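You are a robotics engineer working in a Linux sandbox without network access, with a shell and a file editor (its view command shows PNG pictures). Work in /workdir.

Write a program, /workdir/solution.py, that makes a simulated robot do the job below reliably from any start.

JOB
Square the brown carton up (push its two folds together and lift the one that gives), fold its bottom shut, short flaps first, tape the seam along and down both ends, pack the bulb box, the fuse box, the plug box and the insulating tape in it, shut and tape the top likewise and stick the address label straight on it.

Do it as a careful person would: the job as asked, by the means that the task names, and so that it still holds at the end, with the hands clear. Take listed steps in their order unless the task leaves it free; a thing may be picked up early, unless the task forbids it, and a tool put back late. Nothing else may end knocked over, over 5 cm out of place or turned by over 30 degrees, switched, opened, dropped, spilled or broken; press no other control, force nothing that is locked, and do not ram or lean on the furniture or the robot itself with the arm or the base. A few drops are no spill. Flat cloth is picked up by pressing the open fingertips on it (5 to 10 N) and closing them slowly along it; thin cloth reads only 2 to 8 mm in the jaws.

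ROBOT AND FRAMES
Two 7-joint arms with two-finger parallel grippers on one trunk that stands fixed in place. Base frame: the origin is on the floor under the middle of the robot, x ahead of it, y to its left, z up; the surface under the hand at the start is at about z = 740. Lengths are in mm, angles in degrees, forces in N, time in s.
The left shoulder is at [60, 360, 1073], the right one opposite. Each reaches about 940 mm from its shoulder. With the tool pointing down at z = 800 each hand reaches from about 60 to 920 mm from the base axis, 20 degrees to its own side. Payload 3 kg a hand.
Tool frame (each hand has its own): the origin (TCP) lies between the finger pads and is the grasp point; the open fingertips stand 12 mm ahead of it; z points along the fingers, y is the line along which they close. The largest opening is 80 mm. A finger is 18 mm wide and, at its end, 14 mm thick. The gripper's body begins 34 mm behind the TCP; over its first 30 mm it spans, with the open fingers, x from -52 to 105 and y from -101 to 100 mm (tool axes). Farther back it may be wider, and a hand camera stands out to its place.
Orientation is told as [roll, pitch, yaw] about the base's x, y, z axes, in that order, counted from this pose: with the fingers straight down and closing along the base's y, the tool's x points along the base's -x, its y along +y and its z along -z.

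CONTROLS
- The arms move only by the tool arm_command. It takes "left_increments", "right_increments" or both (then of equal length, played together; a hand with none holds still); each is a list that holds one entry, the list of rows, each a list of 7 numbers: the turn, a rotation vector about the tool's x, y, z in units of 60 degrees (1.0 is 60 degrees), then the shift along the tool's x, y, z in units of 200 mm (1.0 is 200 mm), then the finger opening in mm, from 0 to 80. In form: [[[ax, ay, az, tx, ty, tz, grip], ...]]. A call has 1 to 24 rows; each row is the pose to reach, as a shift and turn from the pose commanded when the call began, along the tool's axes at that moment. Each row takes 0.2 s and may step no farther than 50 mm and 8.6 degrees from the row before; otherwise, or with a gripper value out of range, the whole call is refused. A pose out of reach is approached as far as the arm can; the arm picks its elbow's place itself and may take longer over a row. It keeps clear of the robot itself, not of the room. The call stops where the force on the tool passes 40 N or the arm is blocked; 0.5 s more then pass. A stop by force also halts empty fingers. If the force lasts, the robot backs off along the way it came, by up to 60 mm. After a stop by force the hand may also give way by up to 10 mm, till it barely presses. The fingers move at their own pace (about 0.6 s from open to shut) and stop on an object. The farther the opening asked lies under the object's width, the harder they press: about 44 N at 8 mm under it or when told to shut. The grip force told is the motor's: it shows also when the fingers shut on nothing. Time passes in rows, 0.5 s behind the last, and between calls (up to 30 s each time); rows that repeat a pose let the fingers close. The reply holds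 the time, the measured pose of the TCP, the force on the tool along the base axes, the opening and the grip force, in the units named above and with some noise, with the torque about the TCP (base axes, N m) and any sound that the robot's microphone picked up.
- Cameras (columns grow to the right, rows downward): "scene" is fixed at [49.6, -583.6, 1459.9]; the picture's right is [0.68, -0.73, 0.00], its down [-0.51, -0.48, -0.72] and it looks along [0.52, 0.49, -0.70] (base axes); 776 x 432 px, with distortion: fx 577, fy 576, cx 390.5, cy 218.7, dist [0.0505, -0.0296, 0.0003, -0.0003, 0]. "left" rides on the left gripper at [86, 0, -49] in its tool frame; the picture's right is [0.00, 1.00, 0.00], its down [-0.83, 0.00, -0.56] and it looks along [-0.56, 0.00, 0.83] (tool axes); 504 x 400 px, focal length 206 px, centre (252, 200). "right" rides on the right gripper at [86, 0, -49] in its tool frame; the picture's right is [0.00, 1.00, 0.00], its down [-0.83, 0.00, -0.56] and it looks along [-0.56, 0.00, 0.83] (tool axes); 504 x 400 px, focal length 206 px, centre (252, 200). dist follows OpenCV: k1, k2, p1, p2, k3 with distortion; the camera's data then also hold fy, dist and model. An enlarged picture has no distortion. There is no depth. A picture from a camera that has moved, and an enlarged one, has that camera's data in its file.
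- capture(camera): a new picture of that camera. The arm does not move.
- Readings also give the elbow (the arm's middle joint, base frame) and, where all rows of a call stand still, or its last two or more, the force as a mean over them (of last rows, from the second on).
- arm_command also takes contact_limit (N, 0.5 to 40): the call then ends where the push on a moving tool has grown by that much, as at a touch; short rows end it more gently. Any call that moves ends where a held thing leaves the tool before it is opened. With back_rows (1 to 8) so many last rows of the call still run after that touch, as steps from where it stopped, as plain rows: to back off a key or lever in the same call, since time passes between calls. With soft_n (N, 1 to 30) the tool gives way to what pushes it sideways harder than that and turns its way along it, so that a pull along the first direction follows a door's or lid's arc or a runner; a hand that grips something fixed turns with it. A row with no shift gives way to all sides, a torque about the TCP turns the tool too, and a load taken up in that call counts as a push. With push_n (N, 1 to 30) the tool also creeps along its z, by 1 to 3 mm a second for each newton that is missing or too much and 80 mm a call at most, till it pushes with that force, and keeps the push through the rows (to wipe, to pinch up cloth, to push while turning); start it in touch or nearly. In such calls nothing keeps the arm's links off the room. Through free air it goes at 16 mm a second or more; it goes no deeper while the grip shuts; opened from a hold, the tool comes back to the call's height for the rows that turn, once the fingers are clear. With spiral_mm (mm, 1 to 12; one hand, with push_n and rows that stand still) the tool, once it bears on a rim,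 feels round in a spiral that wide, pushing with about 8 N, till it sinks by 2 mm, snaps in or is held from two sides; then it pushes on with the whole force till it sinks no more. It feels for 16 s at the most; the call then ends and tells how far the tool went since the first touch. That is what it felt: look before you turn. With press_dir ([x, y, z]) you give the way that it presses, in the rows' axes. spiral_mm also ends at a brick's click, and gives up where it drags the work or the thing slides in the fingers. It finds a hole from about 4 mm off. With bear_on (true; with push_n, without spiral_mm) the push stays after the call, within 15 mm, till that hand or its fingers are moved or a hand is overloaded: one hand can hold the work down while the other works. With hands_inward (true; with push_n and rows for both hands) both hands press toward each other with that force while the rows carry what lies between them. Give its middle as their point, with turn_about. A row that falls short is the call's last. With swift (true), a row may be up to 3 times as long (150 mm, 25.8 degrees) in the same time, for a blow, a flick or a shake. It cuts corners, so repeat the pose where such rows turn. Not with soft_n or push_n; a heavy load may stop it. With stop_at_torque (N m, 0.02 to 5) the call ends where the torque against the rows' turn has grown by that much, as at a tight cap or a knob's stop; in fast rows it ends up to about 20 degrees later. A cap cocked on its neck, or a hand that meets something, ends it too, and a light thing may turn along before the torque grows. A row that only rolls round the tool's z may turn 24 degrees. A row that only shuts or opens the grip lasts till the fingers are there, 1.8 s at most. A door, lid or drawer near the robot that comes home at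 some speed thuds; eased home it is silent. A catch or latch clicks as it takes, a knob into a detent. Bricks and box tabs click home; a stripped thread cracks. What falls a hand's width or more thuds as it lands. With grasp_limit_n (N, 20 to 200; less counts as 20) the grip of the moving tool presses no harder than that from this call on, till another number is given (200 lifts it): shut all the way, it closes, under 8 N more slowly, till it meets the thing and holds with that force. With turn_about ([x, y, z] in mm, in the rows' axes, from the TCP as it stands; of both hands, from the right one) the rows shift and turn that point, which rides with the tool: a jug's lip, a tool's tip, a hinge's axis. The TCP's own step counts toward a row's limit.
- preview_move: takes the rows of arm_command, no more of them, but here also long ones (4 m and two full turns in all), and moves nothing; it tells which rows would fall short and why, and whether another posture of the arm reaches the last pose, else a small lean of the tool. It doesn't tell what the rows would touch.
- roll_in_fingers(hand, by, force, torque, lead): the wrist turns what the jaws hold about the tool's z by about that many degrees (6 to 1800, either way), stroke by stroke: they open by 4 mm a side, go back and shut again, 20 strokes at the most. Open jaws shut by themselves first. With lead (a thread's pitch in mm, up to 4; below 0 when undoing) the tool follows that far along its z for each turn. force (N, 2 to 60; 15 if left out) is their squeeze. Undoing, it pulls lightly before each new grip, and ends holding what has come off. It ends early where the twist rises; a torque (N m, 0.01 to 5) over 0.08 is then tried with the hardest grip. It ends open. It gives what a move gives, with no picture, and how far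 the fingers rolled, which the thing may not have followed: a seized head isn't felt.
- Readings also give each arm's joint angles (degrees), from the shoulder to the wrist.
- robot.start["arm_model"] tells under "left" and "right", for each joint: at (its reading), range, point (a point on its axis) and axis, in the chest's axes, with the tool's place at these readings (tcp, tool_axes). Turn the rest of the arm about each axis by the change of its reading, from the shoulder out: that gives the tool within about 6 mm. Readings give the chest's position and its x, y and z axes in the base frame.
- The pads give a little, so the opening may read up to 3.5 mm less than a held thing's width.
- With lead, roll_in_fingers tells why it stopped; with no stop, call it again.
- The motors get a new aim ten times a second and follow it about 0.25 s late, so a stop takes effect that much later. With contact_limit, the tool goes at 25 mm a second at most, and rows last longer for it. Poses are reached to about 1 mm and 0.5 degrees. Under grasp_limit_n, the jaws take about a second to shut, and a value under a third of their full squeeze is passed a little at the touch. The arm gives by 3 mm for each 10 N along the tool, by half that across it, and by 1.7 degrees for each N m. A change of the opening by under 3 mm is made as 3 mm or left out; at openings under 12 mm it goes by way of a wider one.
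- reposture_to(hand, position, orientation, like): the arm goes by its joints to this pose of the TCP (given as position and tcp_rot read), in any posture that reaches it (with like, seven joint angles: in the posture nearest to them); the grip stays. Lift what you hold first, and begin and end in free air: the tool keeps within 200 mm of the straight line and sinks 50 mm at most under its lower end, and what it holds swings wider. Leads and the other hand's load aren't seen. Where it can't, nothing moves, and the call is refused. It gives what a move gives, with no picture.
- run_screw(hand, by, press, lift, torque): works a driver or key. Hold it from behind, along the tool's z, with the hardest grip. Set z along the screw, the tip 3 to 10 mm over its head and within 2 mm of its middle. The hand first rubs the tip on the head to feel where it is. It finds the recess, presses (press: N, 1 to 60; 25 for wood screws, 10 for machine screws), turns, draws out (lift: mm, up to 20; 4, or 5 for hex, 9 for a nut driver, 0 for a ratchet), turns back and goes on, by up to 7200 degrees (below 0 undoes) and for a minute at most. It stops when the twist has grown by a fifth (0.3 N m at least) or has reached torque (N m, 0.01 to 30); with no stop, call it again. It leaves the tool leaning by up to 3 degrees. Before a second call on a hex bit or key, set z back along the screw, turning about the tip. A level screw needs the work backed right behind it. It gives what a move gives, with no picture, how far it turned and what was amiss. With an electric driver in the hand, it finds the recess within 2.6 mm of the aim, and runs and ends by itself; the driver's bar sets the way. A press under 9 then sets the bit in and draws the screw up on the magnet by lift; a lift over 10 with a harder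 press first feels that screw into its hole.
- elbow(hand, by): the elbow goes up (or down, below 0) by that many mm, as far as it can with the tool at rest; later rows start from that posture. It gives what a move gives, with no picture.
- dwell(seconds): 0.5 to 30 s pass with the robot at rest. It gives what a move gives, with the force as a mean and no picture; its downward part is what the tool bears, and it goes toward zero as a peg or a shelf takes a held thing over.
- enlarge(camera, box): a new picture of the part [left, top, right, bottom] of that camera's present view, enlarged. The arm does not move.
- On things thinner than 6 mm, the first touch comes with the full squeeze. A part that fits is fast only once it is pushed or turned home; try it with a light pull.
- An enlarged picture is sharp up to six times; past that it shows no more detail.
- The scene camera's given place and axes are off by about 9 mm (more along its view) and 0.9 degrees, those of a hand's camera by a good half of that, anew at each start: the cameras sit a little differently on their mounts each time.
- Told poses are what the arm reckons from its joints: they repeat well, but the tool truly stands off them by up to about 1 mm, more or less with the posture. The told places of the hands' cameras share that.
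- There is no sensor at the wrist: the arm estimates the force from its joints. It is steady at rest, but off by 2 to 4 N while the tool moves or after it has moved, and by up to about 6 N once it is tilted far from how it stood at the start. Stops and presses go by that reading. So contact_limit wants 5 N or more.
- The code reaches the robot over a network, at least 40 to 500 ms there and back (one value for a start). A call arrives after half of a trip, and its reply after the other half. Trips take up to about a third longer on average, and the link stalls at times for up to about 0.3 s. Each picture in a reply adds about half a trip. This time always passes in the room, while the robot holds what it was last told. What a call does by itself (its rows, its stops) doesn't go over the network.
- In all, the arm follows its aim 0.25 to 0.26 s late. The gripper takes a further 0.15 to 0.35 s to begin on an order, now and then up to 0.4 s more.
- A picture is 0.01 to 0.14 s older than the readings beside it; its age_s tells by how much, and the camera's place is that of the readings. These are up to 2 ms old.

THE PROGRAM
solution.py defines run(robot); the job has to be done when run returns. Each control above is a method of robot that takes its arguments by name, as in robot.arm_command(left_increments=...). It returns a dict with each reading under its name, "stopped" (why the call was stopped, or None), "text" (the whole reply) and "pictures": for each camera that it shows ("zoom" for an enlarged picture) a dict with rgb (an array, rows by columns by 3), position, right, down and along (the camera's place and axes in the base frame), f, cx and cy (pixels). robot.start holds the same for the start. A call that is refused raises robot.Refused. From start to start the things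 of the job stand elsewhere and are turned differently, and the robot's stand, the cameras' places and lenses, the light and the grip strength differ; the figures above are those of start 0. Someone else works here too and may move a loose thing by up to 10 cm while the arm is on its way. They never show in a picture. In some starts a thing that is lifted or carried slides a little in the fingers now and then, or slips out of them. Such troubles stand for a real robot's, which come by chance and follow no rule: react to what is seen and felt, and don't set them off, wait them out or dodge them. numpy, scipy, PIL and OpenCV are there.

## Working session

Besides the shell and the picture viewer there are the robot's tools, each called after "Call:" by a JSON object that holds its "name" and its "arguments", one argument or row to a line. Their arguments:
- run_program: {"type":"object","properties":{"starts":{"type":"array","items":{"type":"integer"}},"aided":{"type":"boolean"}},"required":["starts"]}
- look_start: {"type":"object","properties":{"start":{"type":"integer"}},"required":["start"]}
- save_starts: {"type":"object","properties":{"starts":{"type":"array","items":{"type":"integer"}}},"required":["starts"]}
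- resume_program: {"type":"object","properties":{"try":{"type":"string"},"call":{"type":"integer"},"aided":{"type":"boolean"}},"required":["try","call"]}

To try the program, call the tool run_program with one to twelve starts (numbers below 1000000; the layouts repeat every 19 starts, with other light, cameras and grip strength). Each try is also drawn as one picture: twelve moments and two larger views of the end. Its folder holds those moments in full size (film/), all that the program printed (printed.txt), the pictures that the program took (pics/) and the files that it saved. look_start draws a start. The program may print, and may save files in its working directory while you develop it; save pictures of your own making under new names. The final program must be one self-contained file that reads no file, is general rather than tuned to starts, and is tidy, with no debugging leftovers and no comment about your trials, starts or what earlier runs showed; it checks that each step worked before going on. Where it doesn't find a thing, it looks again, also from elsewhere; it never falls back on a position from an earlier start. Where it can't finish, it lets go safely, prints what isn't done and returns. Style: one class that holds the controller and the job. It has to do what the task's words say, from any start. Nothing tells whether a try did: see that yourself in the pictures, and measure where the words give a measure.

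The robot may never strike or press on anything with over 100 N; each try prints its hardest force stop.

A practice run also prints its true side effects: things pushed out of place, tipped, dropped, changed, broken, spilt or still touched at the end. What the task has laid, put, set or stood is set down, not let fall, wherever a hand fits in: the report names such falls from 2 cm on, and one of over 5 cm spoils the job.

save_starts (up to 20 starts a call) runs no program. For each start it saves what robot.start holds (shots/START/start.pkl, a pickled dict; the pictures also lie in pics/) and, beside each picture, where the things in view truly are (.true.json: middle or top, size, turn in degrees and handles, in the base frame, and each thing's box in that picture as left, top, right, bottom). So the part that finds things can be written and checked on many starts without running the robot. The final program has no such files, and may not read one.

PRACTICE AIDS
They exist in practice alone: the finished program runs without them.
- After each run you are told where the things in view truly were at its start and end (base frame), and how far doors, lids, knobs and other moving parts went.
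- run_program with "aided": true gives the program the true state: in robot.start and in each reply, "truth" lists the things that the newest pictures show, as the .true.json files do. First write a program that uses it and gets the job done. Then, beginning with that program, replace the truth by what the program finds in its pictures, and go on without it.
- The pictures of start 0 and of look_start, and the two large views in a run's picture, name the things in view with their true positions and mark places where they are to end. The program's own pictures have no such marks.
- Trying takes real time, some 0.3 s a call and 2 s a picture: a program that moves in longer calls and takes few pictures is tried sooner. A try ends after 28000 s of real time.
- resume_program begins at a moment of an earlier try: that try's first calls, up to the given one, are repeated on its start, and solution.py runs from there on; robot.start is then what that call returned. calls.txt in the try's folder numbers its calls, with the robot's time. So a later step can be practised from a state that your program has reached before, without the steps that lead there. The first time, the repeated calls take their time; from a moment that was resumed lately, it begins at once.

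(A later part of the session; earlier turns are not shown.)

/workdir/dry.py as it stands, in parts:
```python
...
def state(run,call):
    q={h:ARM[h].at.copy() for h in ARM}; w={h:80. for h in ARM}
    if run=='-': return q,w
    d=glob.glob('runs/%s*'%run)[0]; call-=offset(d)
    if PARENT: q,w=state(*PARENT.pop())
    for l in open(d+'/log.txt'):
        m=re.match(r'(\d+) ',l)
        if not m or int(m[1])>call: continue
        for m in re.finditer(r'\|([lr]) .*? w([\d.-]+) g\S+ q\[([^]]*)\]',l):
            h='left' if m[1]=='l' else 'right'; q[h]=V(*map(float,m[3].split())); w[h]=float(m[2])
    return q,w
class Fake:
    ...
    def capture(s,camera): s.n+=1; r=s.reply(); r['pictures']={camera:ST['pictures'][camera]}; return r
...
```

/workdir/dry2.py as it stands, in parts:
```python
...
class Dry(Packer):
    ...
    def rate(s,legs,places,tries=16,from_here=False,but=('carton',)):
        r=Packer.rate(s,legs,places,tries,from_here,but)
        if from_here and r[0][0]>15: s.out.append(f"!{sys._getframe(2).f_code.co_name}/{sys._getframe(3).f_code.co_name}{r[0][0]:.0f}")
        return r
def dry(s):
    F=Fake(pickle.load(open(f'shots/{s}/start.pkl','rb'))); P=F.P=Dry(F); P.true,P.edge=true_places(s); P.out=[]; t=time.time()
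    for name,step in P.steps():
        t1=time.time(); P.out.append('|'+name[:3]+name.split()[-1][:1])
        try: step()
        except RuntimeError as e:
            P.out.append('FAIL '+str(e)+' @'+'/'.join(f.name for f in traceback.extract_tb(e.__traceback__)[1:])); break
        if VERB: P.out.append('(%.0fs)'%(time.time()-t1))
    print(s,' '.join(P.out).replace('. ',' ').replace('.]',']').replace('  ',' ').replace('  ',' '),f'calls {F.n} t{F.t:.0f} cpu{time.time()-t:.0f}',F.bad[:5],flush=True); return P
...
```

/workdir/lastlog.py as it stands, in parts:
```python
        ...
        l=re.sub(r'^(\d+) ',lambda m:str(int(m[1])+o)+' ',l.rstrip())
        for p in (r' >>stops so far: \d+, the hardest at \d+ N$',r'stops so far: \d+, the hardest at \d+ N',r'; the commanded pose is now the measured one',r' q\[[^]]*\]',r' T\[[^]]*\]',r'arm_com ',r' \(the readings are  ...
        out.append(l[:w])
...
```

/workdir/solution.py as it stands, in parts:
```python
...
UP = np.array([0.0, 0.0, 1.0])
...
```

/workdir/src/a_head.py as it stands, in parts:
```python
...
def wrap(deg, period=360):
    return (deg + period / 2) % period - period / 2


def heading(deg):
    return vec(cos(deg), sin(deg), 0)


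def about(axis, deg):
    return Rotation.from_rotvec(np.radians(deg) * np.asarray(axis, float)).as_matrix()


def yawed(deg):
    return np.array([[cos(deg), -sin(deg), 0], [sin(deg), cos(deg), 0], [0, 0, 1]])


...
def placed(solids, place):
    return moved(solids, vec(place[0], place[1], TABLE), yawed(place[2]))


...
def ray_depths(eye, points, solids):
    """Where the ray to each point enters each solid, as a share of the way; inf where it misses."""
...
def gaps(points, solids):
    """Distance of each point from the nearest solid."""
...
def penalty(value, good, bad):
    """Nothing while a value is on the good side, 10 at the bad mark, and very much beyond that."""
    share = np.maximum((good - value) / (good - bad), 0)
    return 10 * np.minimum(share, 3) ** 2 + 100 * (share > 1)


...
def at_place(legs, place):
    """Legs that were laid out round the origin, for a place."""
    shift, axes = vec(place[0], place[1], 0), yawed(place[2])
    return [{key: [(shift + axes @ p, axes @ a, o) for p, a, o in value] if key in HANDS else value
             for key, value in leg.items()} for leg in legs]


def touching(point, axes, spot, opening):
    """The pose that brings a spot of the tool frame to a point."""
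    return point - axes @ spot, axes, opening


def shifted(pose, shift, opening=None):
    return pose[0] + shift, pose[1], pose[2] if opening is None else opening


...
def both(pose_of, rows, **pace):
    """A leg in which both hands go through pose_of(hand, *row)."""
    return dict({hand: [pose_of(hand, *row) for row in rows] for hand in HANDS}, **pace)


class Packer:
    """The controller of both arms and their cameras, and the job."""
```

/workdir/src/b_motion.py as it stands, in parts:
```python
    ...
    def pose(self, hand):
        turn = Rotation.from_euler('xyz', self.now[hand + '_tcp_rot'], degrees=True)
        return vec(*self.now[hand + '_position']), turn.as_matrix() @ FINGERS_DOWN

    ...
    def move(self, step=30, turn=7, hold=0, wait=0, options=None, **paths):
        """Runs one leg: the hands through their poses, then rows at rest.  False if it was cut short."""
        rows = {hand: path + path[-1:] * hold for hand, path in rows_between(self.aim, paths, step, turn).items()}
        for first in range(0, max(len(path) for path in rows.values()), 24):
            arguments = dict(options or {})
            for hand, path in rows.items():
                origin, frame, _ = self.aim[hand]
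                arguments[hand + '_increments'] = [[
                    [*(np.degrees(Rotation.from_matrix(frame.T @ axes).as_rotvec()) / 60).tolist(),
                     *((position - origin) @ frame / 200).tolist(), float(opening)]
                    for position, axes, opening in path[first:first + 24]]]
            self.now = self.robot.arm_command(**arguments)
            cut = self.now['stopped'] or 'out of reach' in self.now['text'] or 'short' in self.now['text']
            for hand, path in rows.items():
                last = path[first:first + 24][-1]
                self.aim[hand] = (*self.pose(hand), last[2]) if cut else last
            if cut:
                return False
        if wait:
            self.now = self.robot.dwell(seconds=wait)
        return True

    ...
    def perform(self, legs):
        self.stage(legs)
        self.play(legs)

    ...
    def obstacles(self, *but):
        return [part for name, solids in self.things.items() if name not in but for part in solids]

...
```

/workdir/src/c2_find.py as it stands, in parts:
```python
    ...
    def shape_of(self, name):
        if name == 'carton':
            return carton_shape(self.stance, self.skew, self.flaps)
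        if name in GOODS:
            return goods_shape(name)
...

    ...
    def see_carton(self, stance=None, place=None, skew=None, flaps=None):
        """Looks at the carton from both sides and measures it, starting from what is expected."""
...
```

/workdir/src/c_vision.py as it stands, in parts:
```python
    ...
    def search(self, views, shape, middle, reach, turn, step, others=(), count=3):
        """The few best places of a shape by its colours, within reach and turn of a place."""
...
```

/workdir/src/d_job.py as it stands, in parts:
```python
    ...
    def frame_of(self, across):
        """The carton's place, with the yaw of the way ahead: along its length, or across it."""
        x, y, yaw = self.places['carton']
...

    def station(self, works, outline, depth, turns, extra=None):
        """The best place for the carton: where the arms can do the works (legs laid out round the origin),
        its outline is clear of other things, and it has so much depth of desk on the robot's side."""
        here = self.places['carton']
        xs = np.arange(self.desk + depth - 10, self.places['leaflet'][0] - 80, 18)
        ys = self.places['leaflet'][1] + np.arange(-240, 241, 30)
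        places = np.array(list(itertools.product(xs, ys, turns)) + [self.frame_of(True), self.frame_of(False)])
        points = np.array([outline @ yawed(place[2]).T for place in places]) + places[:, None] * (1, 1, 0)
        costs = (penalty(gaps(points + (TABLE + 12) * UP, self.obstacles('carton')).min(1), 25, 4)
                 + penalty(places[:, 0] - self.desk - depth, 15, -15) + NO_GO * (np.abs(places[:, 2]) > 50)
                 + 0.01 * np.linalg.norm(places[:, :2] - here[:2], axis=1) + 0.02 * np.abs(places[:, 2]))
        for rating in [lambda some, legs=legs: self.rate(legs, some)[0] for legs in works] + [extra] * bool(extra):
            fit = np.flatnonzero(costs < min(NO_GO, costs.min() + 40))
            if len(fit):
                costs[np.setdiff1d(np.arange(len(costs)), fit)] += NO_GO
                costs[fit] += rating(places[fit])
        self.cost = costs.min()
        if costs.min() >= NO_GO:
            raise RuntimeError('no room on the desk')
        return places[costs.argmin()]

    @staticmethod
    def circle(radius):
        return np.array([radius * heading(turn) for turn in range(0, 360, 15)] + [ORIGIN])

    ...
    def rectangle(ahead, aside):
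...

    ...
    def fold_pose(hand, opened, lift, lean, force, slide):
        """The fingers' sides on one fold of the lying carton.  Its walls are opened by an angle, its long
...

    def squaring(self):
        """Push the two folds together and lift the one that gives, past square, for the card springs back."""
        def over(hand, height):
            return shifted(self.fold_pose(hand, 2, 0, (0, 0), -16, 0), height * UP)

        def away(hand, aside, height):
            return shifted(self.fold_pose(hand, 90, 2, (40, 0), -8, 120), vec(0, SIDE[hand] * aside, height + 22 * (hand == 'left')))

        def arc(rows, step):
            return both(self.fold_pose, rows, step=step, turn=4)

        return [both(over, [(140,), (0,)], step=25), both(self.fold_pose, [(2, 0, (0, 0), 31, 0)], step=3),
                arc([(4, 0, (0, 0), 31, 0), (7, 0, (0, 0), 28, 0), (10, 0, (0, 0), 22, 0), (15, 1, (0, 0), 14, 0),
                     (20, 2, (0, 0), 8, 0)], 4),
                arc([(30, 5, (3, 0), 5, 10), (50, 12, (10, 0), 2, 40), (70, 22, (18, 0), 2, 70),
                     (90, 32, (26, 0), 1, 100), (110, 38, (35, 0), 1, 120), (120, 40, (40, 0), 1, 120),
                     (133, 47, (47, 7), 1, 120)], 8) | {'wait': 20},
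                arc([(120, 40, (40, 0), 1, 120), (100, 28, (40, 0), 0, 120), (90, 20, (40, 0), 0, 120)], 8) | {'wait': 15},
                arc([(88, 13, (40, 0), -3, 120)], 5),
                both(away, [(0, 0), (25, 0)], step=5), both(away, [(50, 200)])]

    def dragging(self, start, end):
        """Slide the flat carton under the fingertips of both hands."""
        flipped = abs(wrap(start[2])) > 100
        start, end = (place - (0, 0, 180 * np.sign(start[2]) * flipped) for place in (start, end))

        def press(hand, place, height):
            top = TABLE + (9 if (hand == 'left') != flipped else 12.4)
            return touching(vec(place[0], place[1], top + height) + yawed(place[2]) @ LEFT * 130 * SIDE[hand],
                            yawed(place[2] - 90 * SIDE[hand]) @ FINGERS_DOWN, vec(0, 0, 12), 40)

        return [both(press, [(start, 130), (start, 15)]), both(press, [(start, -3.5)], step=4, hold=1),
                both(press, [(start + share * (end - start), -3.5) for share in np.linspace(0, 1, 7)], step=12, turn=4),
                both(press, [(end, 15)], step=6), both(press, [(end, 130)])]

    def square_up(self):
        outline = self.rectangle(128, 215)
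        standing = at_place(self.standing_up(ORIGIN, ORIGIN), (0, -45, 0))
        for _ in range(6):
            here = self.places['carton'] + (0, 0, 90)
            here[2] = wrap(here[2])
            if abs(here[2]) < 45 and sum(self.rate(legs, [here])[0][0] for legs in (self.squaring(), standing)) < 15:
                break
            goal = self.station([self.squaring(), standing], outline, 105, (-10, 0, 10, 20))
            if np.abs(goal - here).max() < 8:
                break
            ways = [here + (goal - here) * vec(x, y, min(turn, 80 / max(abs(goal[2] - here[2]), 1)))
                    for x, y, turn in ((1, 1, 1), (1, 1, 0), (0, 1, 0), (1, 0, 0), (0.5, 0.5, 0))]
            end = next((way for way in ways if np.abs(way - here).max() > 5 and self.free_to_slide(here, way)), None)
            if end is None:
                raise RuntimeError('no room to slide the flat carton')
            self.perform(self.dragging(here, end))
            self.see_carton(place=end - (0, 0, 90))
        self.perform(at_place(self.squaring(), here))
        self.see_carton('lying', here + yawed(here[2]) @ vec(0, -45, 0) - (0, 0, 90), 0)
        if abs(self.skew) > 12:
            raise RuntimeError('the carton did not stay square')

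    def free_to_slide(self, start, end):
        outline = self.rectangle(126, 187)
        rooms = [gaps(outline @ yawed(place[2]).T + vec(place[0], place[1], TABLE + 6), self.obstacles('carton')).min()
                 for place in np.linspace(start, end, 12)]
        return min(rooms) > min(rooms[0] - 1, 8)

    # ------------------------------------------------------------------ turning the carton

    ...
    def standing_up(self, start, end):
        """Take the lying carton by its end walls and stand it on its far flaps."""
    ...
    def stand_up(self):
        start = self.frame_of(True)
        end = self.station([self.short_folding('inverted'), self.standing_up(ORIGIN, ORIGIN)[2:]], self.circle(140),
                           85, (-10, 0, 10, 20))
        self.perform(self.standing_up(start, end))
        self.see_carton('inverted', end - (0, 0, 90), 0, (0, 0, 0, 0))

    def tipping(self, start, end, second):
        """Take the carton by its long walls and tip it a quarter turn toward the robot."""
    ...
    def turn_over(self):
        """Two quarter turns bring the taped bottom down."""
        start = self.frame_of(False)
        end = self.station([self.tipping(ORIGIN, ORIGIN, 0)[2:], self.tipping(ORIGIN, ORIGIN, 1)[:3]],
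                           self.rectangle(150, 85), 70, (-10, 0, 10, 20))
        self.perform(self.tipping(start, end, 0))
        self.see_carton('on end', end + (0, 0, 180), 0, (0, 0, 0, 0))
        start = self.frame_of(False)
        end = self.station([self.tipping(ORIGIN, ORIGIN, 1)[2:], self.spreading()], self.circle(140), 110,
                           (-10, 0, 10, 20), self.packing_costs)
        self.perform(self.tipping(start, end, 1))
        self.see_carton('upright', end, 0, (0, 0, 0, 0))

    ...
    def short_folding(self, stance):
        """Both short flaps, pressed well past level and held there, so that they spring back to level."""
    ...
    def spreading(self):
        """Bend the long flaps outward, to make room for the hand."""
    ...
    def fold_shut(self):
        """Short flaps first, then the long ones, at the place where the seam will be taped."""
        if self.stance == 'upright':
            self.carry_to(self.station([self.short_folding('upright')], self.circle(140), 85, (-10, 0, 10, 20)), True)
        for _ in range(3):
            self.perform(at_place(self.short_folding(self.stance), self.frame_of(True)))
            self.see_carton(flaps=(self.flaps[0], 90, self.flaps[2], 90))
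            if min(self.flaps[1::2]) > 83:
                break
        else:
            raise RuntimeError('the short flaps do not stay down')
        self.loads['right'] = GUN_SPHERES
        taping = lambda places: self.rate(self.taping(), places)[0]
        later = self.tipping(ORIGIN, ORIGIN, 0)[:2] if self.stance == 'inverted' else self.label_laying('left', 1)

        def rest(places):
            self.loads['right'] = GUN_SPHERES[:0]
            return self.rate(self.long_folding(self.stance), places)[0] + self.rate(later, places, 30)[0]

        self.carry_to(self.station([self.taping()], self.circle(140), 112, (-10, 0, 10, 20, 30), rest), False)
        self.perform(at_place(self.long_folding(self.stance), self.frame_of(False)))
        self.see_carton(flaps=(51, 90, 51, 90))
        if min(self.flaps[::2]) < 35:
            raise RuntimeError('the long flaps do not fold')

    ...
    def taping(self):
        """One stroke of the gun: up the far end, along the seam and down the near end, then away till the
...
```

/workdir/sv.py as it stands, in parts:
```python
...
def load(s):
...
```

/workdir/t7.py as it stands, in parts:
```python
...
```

```bash
cd /workdir; cat > src/dev.py <<'EOF'


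# ======================= development only =======================
import pickle, base64, time, traceback, re
np.set_printoptions(linewidth=250, suppress=True, precision=1)
class Logged:
    def __init__(s, robot):
        s._r = robot; s.start = robot.start; s.Refused = robot.Refused; s.f = open('log.txt', 'w'); s.n = CFG.get('call', 0); s.truth = {}
        s._t(robot.start)
    def _t(s, r):
        t = r.get('truth')
        if t:
            for x in (t['things'] if isinstance(t, dict) else t): s.truth[x['name'].replace('brown carton ', '')] = dict(x, n=s.n)
    def note(s, *a): print('#', re.sub(r' +', ' ', ' '.join(map(str, a))).replace('[ ', '[').replace('. ', ' ').replace('.]', ']'), file=s.f, flush=True)
    def __getattr__(s, name):
        fn = getattr(s._r, name)
        def call(**kw):
            s.n += 1
            try: r = fn(**kw)
            except Exception as e:
                print(s.n, name, 'EXC', e, file=s.f, flush=True); raise
            s._t(r)
            hs = [h for h in HANDS if h + '_increments' in kw or kw.get('hand') == h] or (HANDS if name == 'dwell' else [])
            o = {k: v for k, v in kw.items() if 'incr' not in k and k not in ('position', 'orientation', 'like', 'hand', 'box')}
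            line = f"{s.n} {name[:7]} t{r.get('time'):.0f} {o or ''} {'STOP ' + r['stopped'] if r.get('stopped') else ''}"
            I = lambda v: [int(round(x)) for x in v]
            for h in hs: line += f" |{h[0]} {I(r[h+'_position'])} {I(r[h+'_tcp_rot'])} F{I(r[h+'_force'])} T{r[h+'_torque']} w{r[h+'_gripper_width']} g{r[h+'_grip_force']:.0f} q{I(r[h+'_joint angles'])}".replace(', ', ' ')
            extra = [l for l in r['text'].split('\n') if l and not l.startswith(('time', 'left_', 'right_', 'chest', 'left joints', 'right joints', 'truth', 'stops so far'))]
            if extra and name not in ('capture', 'enlarge'): line += ' >>' + ' / '.join(extra)[:300]
            print(line, file=s.f, flush=True)
            return r
        return call
STATE = ('aim', 'loads', 'mounts', 'things', 'places', 'desk', 'stance', 'skew', 'flaps', 'lens', 'chains', 'layout')
class Dev(Packer):
    def __init__(s, robot):
        s.L = Logged(robot); s.log = s.L.note; s.saved = []
        if 'state' in CFG:
            st = pickle.loads(base64.b64decode(CFG['state'])); s.chain_of = lambda start, h: st['chains'][h]
            s.L.start = dict(robot.start, pictures=st['lens'])
            Packer.__init__(s, s.L); s.__dict__.update(st)
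        else:
            Packer.__init__(s, s.L); s.layout = None
    def true_place(s, name):
        t = s.L.truth.get({'tape gun': 'red tape gun', 'label': 'address label', 'leaflet': 'carton leaflet', 'carton': 'brown carton'}.get(name, name))
        if not t: return None
        c, yaw = vec(*t['centre']), t['yaw']
        if name == 'tape gun': c = c - 55 * heading(yaw) - 18 * heading(yaw + 90)
        if name == 'label': yaw += 90
        if name == 'leaflet': yaw += 90; c = c - 96 * heading(yaw)
        if name == 'carton':
            b = s.L.truth.get('back wall')
            if not b or b['n'] != t['n']: return None
            c = (c + b['centre']) / 2
        return vec(c[0], c[1], yaw)
    def error(s, name):
        t = s.true_place(name)
        if t is None: return vec(0, 0, 0)
        e = s.places[name] - t; e[2] = wrap(e[2], 180) * (name != 'insulating tape'); return e
    def angles_now(s):
        T = {k: v for k, v in s.L.truth.items() if v['n'] >= s.L.n - 1 and 'now' in v}
        side = 'bottom' if s.stance == 'inverted' else 'top'
        g = lambda k: '%.0f' % T[k]['now'] if k in T else '-'
        c = s.L.truth.get('brown carton', {})
        return 'W' + '/'.join(g(k + ' wall') for k in ('left', 'back', 'right')) + ' F' + '/'.join(g(f'{k} {side} flap') for k in ('front', 'right', 'back', 'left')) + f" z{c.get('centre', [0] * 3)[2]} tilt{c.get('tilt')}"
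    def peek(s, tag='', camera='right'):
        s.L.capture(camera=camera); s.log('peek', tag, s.angles_now())
    def look(s, hand, *a, **k):
        v = Packer.look(s, hand, *a, **k); v['n'] = s.L.n; return v
    def keep(s, tag, views, **extra):
        pickle.dump(dict(extra, views=[{k: (x.astype(np.uint8) if k == 'rgb' else x) for k, x in v.items() if k not in ('chroma', 'likeness')} for v in views],
                         state={k: getattr(s, k) for k in STATE}, truth=s.L.truth), open(f'v{s.L.n:03d}_{tag}.pkl', 'wb'))
    def survey(s):
        Packer.survey(s)
        t = s.L.truth.get('red tape gun')
        if t: s.layout = min(GUNS, key=lambda k: np.abs(vec(*GUNS[k]) - t['centre'][:2]).sum())
        s.log('survey layout', s.layout, 'desk', s.desk, *[f'{n}{s.error(n)}' for n in s.places if np.abs(s.error(n)).max() > 2.5])
    def measure_carton(s, views, *a):
        s.keep('carton', views, args=a); before = s.places['carton']
        ok = Packer.measure_carton(s, views, *a)
        s.log('carton', s.stance, ok, s.places['carton'], 'moved', s.places['carton'] - before, 'err', s.error('carton'), 'skew %.1f' % s.skew, s.flaps.round(), 'q%.2f' % s.quality, s.angles_now())
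        return ok
    def find_near(s, hand, name, *a, **k):
        r = Packer.find_near(s, hand, name, *a, **k); s.log('near', name, r, s.places[name], 'err', s.error(name), 'q%.2f' % s.quality); return r
    def station(s, *a, **k):
        p = Packer.station(s, *a, **k); s.log('station', p, 'cost %.0f' % s.cost); return p
    def steps(s):
        def wrapped(i, name, step):
            def go():
                pickle.dump((s.L.n, {k: v for k, v in s.__dict__.items() if k not in ('robot', 'L', 'log', 'now', 'saved', 'chain_of') and not callable(v)}), open(f'state{i}.pkl', 'wb'))
                s.log('PHASE', i, name)
                try: step()
                except Exception as e:
                    s.log('FAIL', repr(e), '/'.join(f'{f.name}:{f.lineno}' for f in traceback.extract_tb(e.__traceback__)[1:])); raise
            return name, go
        all_ = Packer.steps(s) + [('end', lambda: None)]
        a, b = CFG.get('first', 0), CFG.get('last', 99)
        return [wrapped(i, *x) if i <= b else wrapped(i, x[0], lambda: None) for i, x in enumerate(all_) if a <= i <= b + 1]
def run(robot):
    globals().get('Exp', Dev)(robot).run()
EOF
cat > mk.py <<'EOF'
"""mk.py [final] [last=N] [from=RUNDIR:PHASE] [exp=file]"""
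import sys,json,pickle,base64,glob
A=dict(a.split('=') if '=' in a else (a,1) for a in sys.argv[1:])
src=''.join(open('src/'+f+'.py').read() for f in('a_head','b_motion','c_vision','c2_find','d_job'))
if 'final' not in A:
    C={}
    if 'last' in A: C['last']=int(A['last'])
    if 'from' in A:
        r,p=A['from'].split(':'); d=glob.glob(f'runs/{r}*')[0]; n,st=pickle.load(open(f'{d}/state{p}.pkl','rb'))
        C.update(first=int(p),call=n,state=base64.b64encode(pickle.dumps(st)).decode()); print(d.split('/')[1],'call',n)
    X=json.load(open('truth19.json'))
    src+=f"\nCFG={C!r}\nGUNS={ {int(k):v['red tape gun']['centre'][:2] for k,v in X.items()}!r}\n"+open('src/dev.py').read()
    if 'exp' in A: src+=open(A['exp']).read()
compile(src,'solution.py','exec'); open('solution.py','w').write(src)
EOF
cat > lg.py <<'EOF'
"""lg.py RUN [n] [width] [all|pattern] : notes (or all lines) of runs"""
import re,sys,glob
a=sys.argv[1:]+[None]*4; n=int(a[1] or 999); w=int(a[2] or 230)
for d in sorted(glob.glob('runs/%s*'%a[0])):
    out=[]
    for l in open(d+'/log.txt'):
        l=l.rstrip()
        if ' capture ' in l or ' enlarge ' in l: continue
        if a[3] in(None,'') and not (l[0]=='#' or 'STOP' in l or 'EXC' in l or ('>>' in l and 'rip' not in l)): continue
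        if a[3] not in(None,'','all','q') and not re.search(a[3],l): continue
        for p in (r'; the commanded pose.*',r' q\[[^]]*\]' if a[3]!='q' else 'zzz',r' T\[[^]]*\]',r'arm_com ',r' \(the readings are from after the stop\)'): l=re.sub(p,'',l)
        out.append(re.sub(' +',' ',l)[:w])
    print('==',d[5:]); print('\n'.join(out[-n:]))
EOF
python3 - <<'EOF'
import re
p='/workdir/src/d_job.py'; s=open(p).read()
a=s.index("    def squaring(self):"); b=s.index("    def dragging(")
s=s[:a]+'''    def squaring(self):
        """Push the two folds together and lift the one that gives, past square, for the card springs back."""
        def over(hand, height):
            return shifted(self.fold_pose(hand, 2, 0, (0, 0), -14, 0), height * UP)

        def away(hand, aside, height):
            return shifted(self.fold_pose(hand, 90, 11, (38, 0), -4, 145), vec(0, SIDE[hand] * aside, height))

        def arc(rows, step, wait=0):
            return both(self.fold_pose, rows, step=step, turn=4, wait=wait)

        return [both(over, [(140,), (0,)], step=25), both(self.fold_pose, [(2, 0, (0, 0), 31, 0)], step=3),
                arc([(4, 0, (0, 0), 31, 0), (7, 0, (0, 0), 28, 0), (10, 0, (0, 0), 22, 0), (15, 1, (0, 0), 14, 0),
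                     (20, 2, (0, 0), 8, 0)], 4),
                arc([(30, 5, (3, 0), 5, 10), (50, 12, (10, 0), 2, 40), (70, 22, (18, 0), 2, 70),
                     (90, 32, (26, 0), 1, 100), (110, 38, (35, 0), 1, 120), (120, 40, (40, 0), 1, 130),
                     (133, 47, (47, 7), 1, 130)], 8, 20),
                arc([(120, 40, (40, 0), 1, 130), (100, 28, (40, 0), 0, 140), (90, 20, (38, 0), 0, 145)], 8, 15),
                arc([(90, 11, (38, 0), 0, 145)], 5),
                both(away, [(0, 0), (16, 3)], step=4), both(away, [(30, 60), (45, 170)], step=20)]

'''+s[b:]
s=s.replace("outline = self.rectangle(128, 215)","outline = self.rectangle(126, 187)").replace("(0, -45, 0))\n","(0, -70, 0))\n").replace("vec(0, -45, 0)","vec(0, -70, 0)")
open(p,'w').write(s)
p='/workdir/src/b_motion.py'; s=open(p).read()
s=s.replace(" or 'short' in self.now['text']","")
open(p,'w').write(s)
EOF
python3 t7.py
```

```text
0 [ 517. -225.  -26.] l:insula 11@10/63 l:label 12@11/63 l:leafle 16@0/63 r:tape g -4@11/56 free-cost 4 full 16
1 [ 483. -255.    0.] l:bulb b 7@11/63 l:insula -9@18/63 r:tape g 10@13/56 free-cost 2 full 136
2 [ 551. -173.   37.] r:tape g 22@11/56 free-cost 3 full 4
3 [ 533. -205.    0.] l:bulb b 12@12/63 l:insula 2@10/63 r:tape g 10@13/56 free-cost 2 full 17
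4 [ 507. -238.   18.] l:bulb b 7@11/63 r:tape g -4@11/56 free-cost 2 full 14
5 [ 490. -242.   20.] l:bulb b 22@11/63 r:tape g 10@13/56 free-cost 2 full 9
6 [ 382. -165.   -4.] l:bulb b 7@11/63 free-cost 8 full 11
7 [ 399. -181.   11.] l:bulb b 21@11/63 r:tape g -22@9/56 free-cost 4 full 146
8 [ 538. -223.   13.] l:bulb b 22@11/63 l:insula 23@11/63 l:label 21@18/63 r:tape g 10@13/56 free-cost 2 full 9
9 [ 461. -178.    0.] l:bulb b 2@11/63 r:tape g 6@11/56 free-cost 2 full 17
10 [ 598. -245.  -11.] l:insula 16@10/63 l:label 0@19/63 free-cost 3 full 131
11 [ 578. -266.    4.] l:insula 22@10/63 l:label 0@19/63 r:tape g 5@11/56 free-cost 2 full 133
12 [ 406. -262.  -14.]  free-cost 6 full 6
13 [ 620. -229.   -1.] l:bulb b 22@11/63 l:insula 18@10/63 r:tape g -8@11/56 free-cost 2 full 119
14 [443. -17. -93.] l:leafle -1@14/63 free-cost 3 full 124
15 [ 436. -254.    7.] l:bulb b 12@11/63 l:label 2@9/63 r:tape g 14@11/56 free-cost 2 full 11
16 [ 468. -223.   -6.] l:bulb b 7@11/63 l:plug b 22@11/63 l:insula 2@10/63 free-cost 2 full 12
17 [ 433. -205.    0.] l:bulb b 13@11/63 l:plug b 4@50/63 r:tape g 10@13/56 free-cost 3 full 116
18 [ 399. -190.   -5.] r:tape g -5@12/56 free-cost 6 full 114
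```

```bash
cd /workdir; python3 - <<'EOF'
p='/workdir/src/d_job.py'; s=open(p).read()
a=s.index("    def dragging("); b=s.index("    # ------------------------------------------------------------------ turning the carton")
s=s[:a]+'''    def dragging(self, start, end):
        """Slide the flat carton under the fingertips of both hands."""
        across = heading(90 - (start[2] + end[2]) / 2)
        across *= min(135, *(vec(100, 160) / (np.abs(across[:2]) + 1e-6)))
        flat = placed(self.shape_of('carton'), (0, 0, -90))

        def press(hand, place, height):
            spot = SIDE[hand] * across + TABLE * UP
            top = 50 - 50 * ray_depths(spot + 50 * UP, spot + vec(20, 0, 0) * [[-1], [0], [1]], flat).min()
            return touching(place * (1, 1, 0) + yawed(place[2]) @ spot + (top + height) * UP,
                            yawed(-90 * SIDE[hand]) @ FINGERS_DOWN @ about(LEFT, -8), vec(0, 0, 12.5), 12)

        return [both(press, [(start, 130), (start, 15)]), both(press, [(start, -3.5)], step=4, hold=1),
                both(press, [(place, -3.5) for place in np.linspace(start, end, 7)], step=12),
                both(press, [(end, 15)], step=6), both(press, [(end, 130)])]

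    def room_to_slide(self, starts, ends):
        """The flat carton's least gap from other things and from the desk's edge, on straight ways."""
        places = np.linspace(*np.broadcast_arrays(starts, ends), 10)
        x, y, _ = self.rectangle(126, 187).T
        c, s = cos(places[..., 2:]), sin(places[..., 2:])
        points = np.stack([places[..., :1] + c * x - s * y, places[..., 1:2] + s * x + c * y, TABLE + 6 + 0 * c * x], -1)
        return np.minimum(gaps(points, self.obstacles('carton')).min(-1), places[..., 0] - self.desk - 50).min(0)

    def next_slide(self, here, goal):
        """Where to slide the flat carton first on a free way to the goal; None if there is no such way."""
        needed = min(self.room_to_slide(here, here) - 2, 6)
        if self.room_to_slide(here, goal) < needed:
            vias = (here + goal) / 2 + np.random.default_rng(3).normal(size=(400, 3)) * (45, 60, 25)
            vias = vias[self.room_to_slide(here, vias) > needed]
            rooms = self.room_to_slide(vias, goal)
            if not (rooms > needed).any():
                return None
            goal = vias[(np.minimum(rooms, 20) - 0.02 * np.abs(vias - goal).sum(1) - NO_GO * (rooms < needed)).argmax()]
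        return here + (goal - here) / np.ceil(abs(goal[2] - here[2]) / 50 + 1e-6)

    def square_up(self):
        works = [self.squaring(), at_place(self.standing_up(ORIGIN, ORIGIN), (0, -70, 0))]
        for _ in range(8):
            here = vec(*self.places['carton'][:2], wrap(self.places['carton'][2] + 90))

            def sliding(places):
                return np.where(np.abs(places - here).max(1) < 1, 0, 8 + 5 * (self.room_to_slide(here, places) < 0))

            goal = self.station(works, self.rectangle(126, 187), 85, (-10, 0, 10, 20), sliding, (8, -8))
            if np.abs(goal - here).max() < 1:
                break
            end = self.next_slide(here, goal)
            if end is None:
                raise RuntimeError('no room to slide the flat carton')
            self.perform(self.dragging(here, end))
            self.see_carton(place=end - (0, 0, 90))
        else:
            raise RuntimeError('the flat carton does not slide')
        self.perform(at_place(self.squaring(), here))
        self.see_carton('lying', here + yawed(here[2]) @ vec(0, -70, 0) - (0, 0, 90), 0)
        if abs(self.skew) > 12:
            raise RuntimeError('the carton did not stay square')

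'''+s[b:]
s=s.replace("def station(self, works, outline, depth, turns, extra=None):","def station(self, works, outline, depth, turns, extra=None, gap=(25, 4)):").replace(".min(1), 25, 4)",".min(1), *gap)")
open(p,'w').write(s)
p='/workdir/dry2.py'; s=open(p).read()
s=s.replace("for name,step in P.steps():","for name,step in P.steps()[:int(os.environ.get('LAST',99))+1]:")
open(p,'w').write(s)
EOF
cat > dr.sh <<'EOF'
#!/bin/bash
# dr.sh 'list' : dry run on two cpus
python3 dry2.py "list($1)[::2]" > d0.txt 2>&1 & python3 dry2.py "list($1)[1::2]" > d1.txt 2>&1; wait; cat d0.txt d1.txt | grep -v -i -e gimbal -e as_euler | sort -n -s -k1,1 | cut -c1-${2:-330}
EOF
chmod +x dr.sh; LAST=2 ./dr.sh 'range(19)'
```

```text
0 |fint |squc [ 410 -249 10]c25 drag[-107 -23 36] [ 410 -249 10]c15 |stau [ 428 -309 20]c5 calls 89 t188 cpu5 []
1 |fint |squc [ 410 -285 10]c17 drag[-73 -30 10] [ 410 -285 10]c8 |stau [ 422 -354 10]c5 calls 90 t187 cpu7 []
2 |fint |squc [ 410 -174 10]c28 drag[-139 41 16] !perform/square_up222 FAIL no posture of the arms fits @square_up/perform/stage calls 39 t56 cpu2 []
3 |fint |squc [ 460 -235 10]c17 drag[-73 -30 10] [ 460 -235 10]c8 |stau [ 472 -304 10]c5 calls 90 t187 cpu7 []
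4 |fint |squc [ 460 -233 10]c18 drag[-47 5 -8] [ 460 -233 10]c10 |stau [ 460 -293 10]c5 calls 90 t186 cpu6 []
5 |fint |squc [ 460 -249 20]c26 drag[-30 -7 0] [ 460 -249 20]c18 |stau [ 460 -309 20]c6 calls 88 t183 cpu5 []
6 |fint |squc [ 378 -198 10]c18 drag[ -4 -33 14] [ 378 -198 10]c9 |stau [ 378 -318 20]c5 calls 91 t188 cpu7 []
7 |fint |squc FAIL no room on the desk @square_up/station/station calls 37 t53 cpu1 []
8 |fint |squc [ 478 -216 0]c16 drag[-60 7 -13] !perform/square_up112 FAIL no posture of the arms fits @square_up/perform/stage calls 40 t58 cpu1 []
9 |fint |squc [ 360 -201 20]c24 drag[-101 -23 20] [ 360 -201 20]c15 |stau [ 384 -266 20]c6 calls 90 t188 cpu5 []
10 |fint |squc [ 510 -225 10]c21 FAIL no room to slide the flat carton @square_up calls 40 t58 cpu3 []
11 |fint |squc FAIL no room on the desk @square_up/station/station calls 41 t59 cpu1 []
12 |fint |squc [ 396 -254 10]c16 drag[-10 8 24] [ 396 -254 10]c8 |stau [ 408 -323 10]c4 calls 88 t183 cpu8 []
13 |fint |squc FAIL no room on the desk @square_up/station/station calls 39 t56 cpu1 []
14 |fint |squc [ 378 -165 20]c29 drag[-33 -50 30] [ 378 -165 20]c23 drag[ 13 -43 30] [ 378 -165 20]c23 drag[-22 -27 26] [ 378 -165 20]c23 drag[-22 -27 26] [ 378 -165 20]c14 |stau [ 396 -225 20]c6 calls 133 t261 cpu12 []
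15 |fint |squc [ 378 -277 10]c21 drag[-58 -22 3] [ 378 -277 10]c8 |stau [ 390 -346 10]c4 calls 85 t178 cpu8 []
16 |fint |squc [ 410 -255 10]c17 drag[-58 -32 16] [ 410 -255 10]c8 |stau [ 422 -324 10]c4 calls 90 t187 cpu7 []
17 |fint |squc [ 360 -235 10]c22 drag[-73 -30 10] [ 360 -235 10]c13 |stau [ 396 -325 20]c5 calls 93 t193 cpu5 []
18 |fint |squc [ 360 -203 20]c23 drag[-39 -14 25] [ 360 -203 20]c15 |stau [ 396 -263 20]c6 calls 90 t187 cpu5 []
```

```bash
cd /workdir; python3 - <<'EOF'
p='/workdir/src/d_job.py'; s=open(p).read()
a=s.index("    def station("); b=s.index("    @staticmethod\n    def circle(")
s=s[:a]+'''    def station(self, outline, depth, works, arriving=None, gap=(25, 4)):
        """The best place for the carton.  There its outline is clear of other things, it has so much depth of
        desk on the robot's side, and the arms can do the works: legs laid out round the origin, or functions
        that rate places.  The function arriving rates the way to one place."""
        here = self.places['carton']
        xs = np.arange(self.desk + depth - 10, self.places['leaflet'][0] - 80, 15)
        ys = self.places['leaflet'][1] + np.arange(-240, 241, 24)
        places = np.array([*itertools.product(xs, ys, (-10, 0, 10, 20, 30)), self.frame_of(True), self.frame_of(False)])
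        points = np.array([outline @ yawed(place[2]).T for place in places]) + places[:, None] * (1, 1, 0)
        costs = (penalty(gaps(points + (TABLE + 12) * UP, self.obstacles('carton')).min(1), *gap)
                 + penalty(places[:, 0] - self.desk - depth, 15, -15) + NO_GO * (np.abs(places[:, 2]) > 50)
                 + 0.01 * np.linalg.norm(places[:, :2] - here[:2], axis=1) + 0.02 * np.abs(places[:, 2]))
        for work in works:
            fit = costs < min(NO_GO, costs.min() + 40)
            costs[~fit] += NO_GO
            if fit.any():
                costs[fit] += work(places[fit]) if callable(work) else self.rate(work, places[fit])[0]
        least, best = NO_GO, None
        for index in costs.argsort()[:60]:
            if costs[index] > least - 4:
                break
            cost = costs[index] + (arriving(places[index]) if arriving else 0)
            if cost < least:
                least, best = cost, places[index]
        self.cost = least
        if best is None:
            raise RuntimeError('no room on the desk')
        return best

    def cost_of(self, legs, but=('carton',)):
        return self.rate(legs, [ORIGIN], 40, but=but)[0][0]

'''+s[b:]
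a=s.index("    def dragging("); b=s.index("    def room_to_slide(")
s=s[:a]+'''    def dragging(self, start, end):
        """Slide the flat carton under the fingertips of both hands."""
        across = heading(90 - (start[2] + end[2]) / 2)
        flat = placed(self.shape_of('carton'), (0, 0, -90))

        def press(hand, place, height, apart, nearer):
            spot = np.clip(SIDE[hand] * apart * across + nearer * np.cross(UP, across), (-100, -160, 0), (100, 160, 0))
            spot += TABLE * UP
            top = 50 - 50 * ray_depths(spot + 50 * UP, spot + vec(20, 0, 0) * [[-1], [0], [1]], flat).min()
            return touching(place * (1, 1, 0) + yawed(place[2]) @ spot + (top + height) * UP,
                            yawed(-90 * SIDE[hand]) @ FINGERS_DOWN @ about(LEFT, 4), vec(0, 0, 12.5), 12)

        def legs(*spread):
            return [both(press, [(start, 130, *spread), (start, 15, *spread)]),
                    both(press, [(start, -3.5, *spread)], step=4, hold=1),
                    both(press, [(place, -3.5, *spread) for place in np.linspace(start, end, 7)], step=12),
                    both(press, [(end, 15, *spread)], step=6), both(press, [(end, 130, *spread)])]

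        return min((legs(apart, nearer) for apart in (140, 115) for nearer in (0, 55)), key=self.cost_of)

'''+s[b:]
a=s.index("    def square_up("); b=s.index("        self.perform(at_place(self.squaring(), here))")
s=s[:a]+'''    def square_up(self):
        works = [self.squaring(), at_place(self.standing_up(ORIGIN, ORIGIN)[:2], (0, -70, 0))]
        for _ in range(8):
            here = vec(*self.places['carton'][:2], wrap(self.places['carton'][2] + 90))

            def sliding(place):
                if np.abs(place - here).max() < 1:
                    return 0
                end = self.next_slide(here, place)
                return NO_GO if end is None else 8 + 5 * (np.abs(end - place).max() > 1)

            goal = self.station(self.rectangle(126, 187), 85, works, sliding, (8, -8))
            if np.abs(goal - here).max() < 1:
                break
            end = self.next_slide(here, goal)
            self.perform(self.dragging(here, end))
            self.see_carton(place=end - (0, 0, 90))
        else:
            raise RuntimeError('the flat carton does not slide')
'''+s[b:]
s=s.replace('''        end = self.station([self.short_folding('inverted'), self.standing_up(ORIGIN, ORIGIN)[2:]], self.circle(140),
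                           85, (-10, 0, 10, 20))''','''        end = self.station(self.circle(140), 85, [self.short_folding('inverted'), self.standing_up(ORIGIN, ORIGIN)[3:]],
                           lambda place: self.cost_of(self.standing_up(start, place)))''')
s=s.replace('''        end = self.station([self.tipping(ORIGIN, ORIGIN, 0)[2:], self.tipping(ORIGIN, ORIGIN, 1)[:3]],
                           self.rectangle(150, 85), 70, (-10, 0, 10, 20))''','''        end = self.station(self.rectangle(150, 85), 70,
                           [self.tipping(ORIGIN, ORIGIN, 0)[3:], self.tipping(ORIGIN, ORIGIN, 1)[:3]],
                           lambda place: self.cost_of(self.tipping(start, place, 0)))''')
s=s.replace('''        end = self.station([self.tipping(ORIGIN, ORIGIN, 1)[2:], self.spreading()], self.circle(140), 110,
                           (-10, 0, 10, 20), self.packing_costs)''','''        end = self.station(self.circle(140), 110,
                           [self.tipping(ORIGIN, ORIGIN, 1)[3:], self.spreading(), self.packing_costs],
                           lambda place: self.cost_of(self.tipping(start, place, 1)))''')
s=s.replace("self.station([self.short_folding('upright')], self.circle(140), 85, (-10, 0, 10, 20))","self.station(self.circle(140), 85, [self.short_folding('upright')])")
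s=s.replace("self.station([self.taping()], self.circle(140), 112, (-10, 0, 10, 20, 30), rest)","self.station(self.circle(140), 112, [self.taping(), rest])")
open(p,'w').write(s)
EOF
LAST=2 ./dr.sh 'range(19)'
```

```text
0 |fint |squc [ 512 -237 0]c18 drag[ -5 -11 26] [ 512 -237 0]c10 |stau [ 422 -285 20]c9 calls 85 t179 cpu17 []
1 |fint |squc [ 422 -279 0]c14 drag[-61 -24 0] [ 422 -279 0]c5 |stau [ 422 -279 10]c8 calls 89 t185 cpu12 []
2 |fint |squc [ 551 -173 37]c9 |stau [ 422 -210 20]c10 calls 79 t169 cpu13 []
3 |fint |squc [ 502 -229 0]c13 drag[-31 -24 0] [ 502 -229 0]c5 |stau [ 472 -229 10]c9 calls 87 t182 cpu14 []
4 |fint |squc [ 487 -227 -10]c14 drag[-20 11 -28] [ 487 -227 -10]c6 |stau [ 457 -227 10]c11 calls 89 t186 cpu18 []
5 |fint |squc [ 490 -242 20]c11 |stau [ 457 -225 20]c11 calls 74 t160 cpu9 []
6 |fint |squc [ 462 -186 0]c15 drag[ 80 -21 4] [ 462 -186 0]c6 |stau [ 402 -282 10]c9 calls 89 t186 cpu13 []
7 |fint |squc [ 477 -133 0]c19 drag[ 78 47 -11] [ 477 -133 0]c10 |stau [ 357 -133 10]c13 calls 89 t186 cpu6 []
8 |fint |squc [ 538 -223 13]c11 |stau [ 472 -276 10]c10 calls 75 t162 cpu9 []
9 |fint |squc [ 387 -201 30]c21 drag[-74 -23 30] [ 387 -201 30]c13 |stau [ 387 -249 20]c8 calls 90 t188 cpu20 []
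10 |fint |squc [ 552 -255 0]c12 drag[-46 -10 11] [ 552 -255 0]c4 |stau [ 522 -183 10]c13 calls 89 t186 cpu16 []
11 |fint |squc [ 587 -251 10]c22 drag[ 9 15 6] [ 587 -251 10]c14 |stau [ 422 -323 10]c11 calls 88 t183 cpu12 []
12 |fint |squc [ 447 -224 0]c14 drag[41 38 14] [ 447 -224 0]c5 |stau [ 387 -320 20]c8 calls 91 t190 cpu15 []
13 |fint |squc [ 557 -232 20]c20 drag[-63 -3 21] [ 557 -232 20]c12 |stau [ 542 -160 10]c23 calls 89 t186 cpu12 []
14 |fint |squc [ 507 -105 20]c19 drag[ 14 -47 33] [ 507 -105 20]c19 drag[ 21 -28 26] [ 507 -105 20]c19 drag[ 26 -29 29] [ 507 -105 20]c13 drag[ 2 16 25] [ 507 -105 20]c5 |stau [ 387 -201 20]c9 calls 124 t246 cpu139 []
15 |fint |squc [ 402 -277 0]c14 drag[-34 -22 -7] [ 402 -277 0]c6 |stau [ 387 -325 20]c7 calls 86 t180 cpu18 []
16 |fint |squc [ 452 -255 0]c13 drag[-16 -32 6] [ 452 -255 0]c5 |stau [ 422 -279 10]c8 calls 86 t180 cpu15 []
17 |fint |squc [ 462 -229 20]c19 drag[ 29 -24 20] [ 462 -229 20]c10 |stau [ 387 -325 20]c9 calls 86 t180 cpu10 []
18 |fint |squc [ 372 -179 10]c20 drag[-27 10 15] [ 372 -179 10]c11 |stau [ 387 -203 20]c10 calls 90 t187 cpu13 []
```

```bash
cd /workdir; cat > x1.py <<'EOF'
class Exp(Dev):
    def squaring(s):
        L=Packer.squaring(s); arc=lambda rows,step,wait=0: both(s.fold_pose,rows,step=step,turn=4,wait=wait)
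        if s.layout==8:
            L[3:5]=[arc([(30,5,(3,0),5,10),(50,12,(10,0),2,40),(70,22,(18,0),2,70),(92,25,(33,0),1,130)],8,20),arc([(100,28,(38,0),1,140)],8,5)]
        if s.layout==2: L[4]['wait']=0
        if s.layout==1:
            L[4:5]=[arc([(120,40,(40,0),1,130),(100,28,(40,0),0,140),(78,20,(38,0),0,145)],8,3),arc([(100,25,(38,0),0,145)],8,5)]
        return L
    def play(s,legs):
        for l in legs:
            Packer.play(s,[l])
            if s.stance=='lying' and s.desk and len(legs)>6: s.peek()
EOF
python3 mk.py last=2 exp=x1.py
```

```text
(no output)
```

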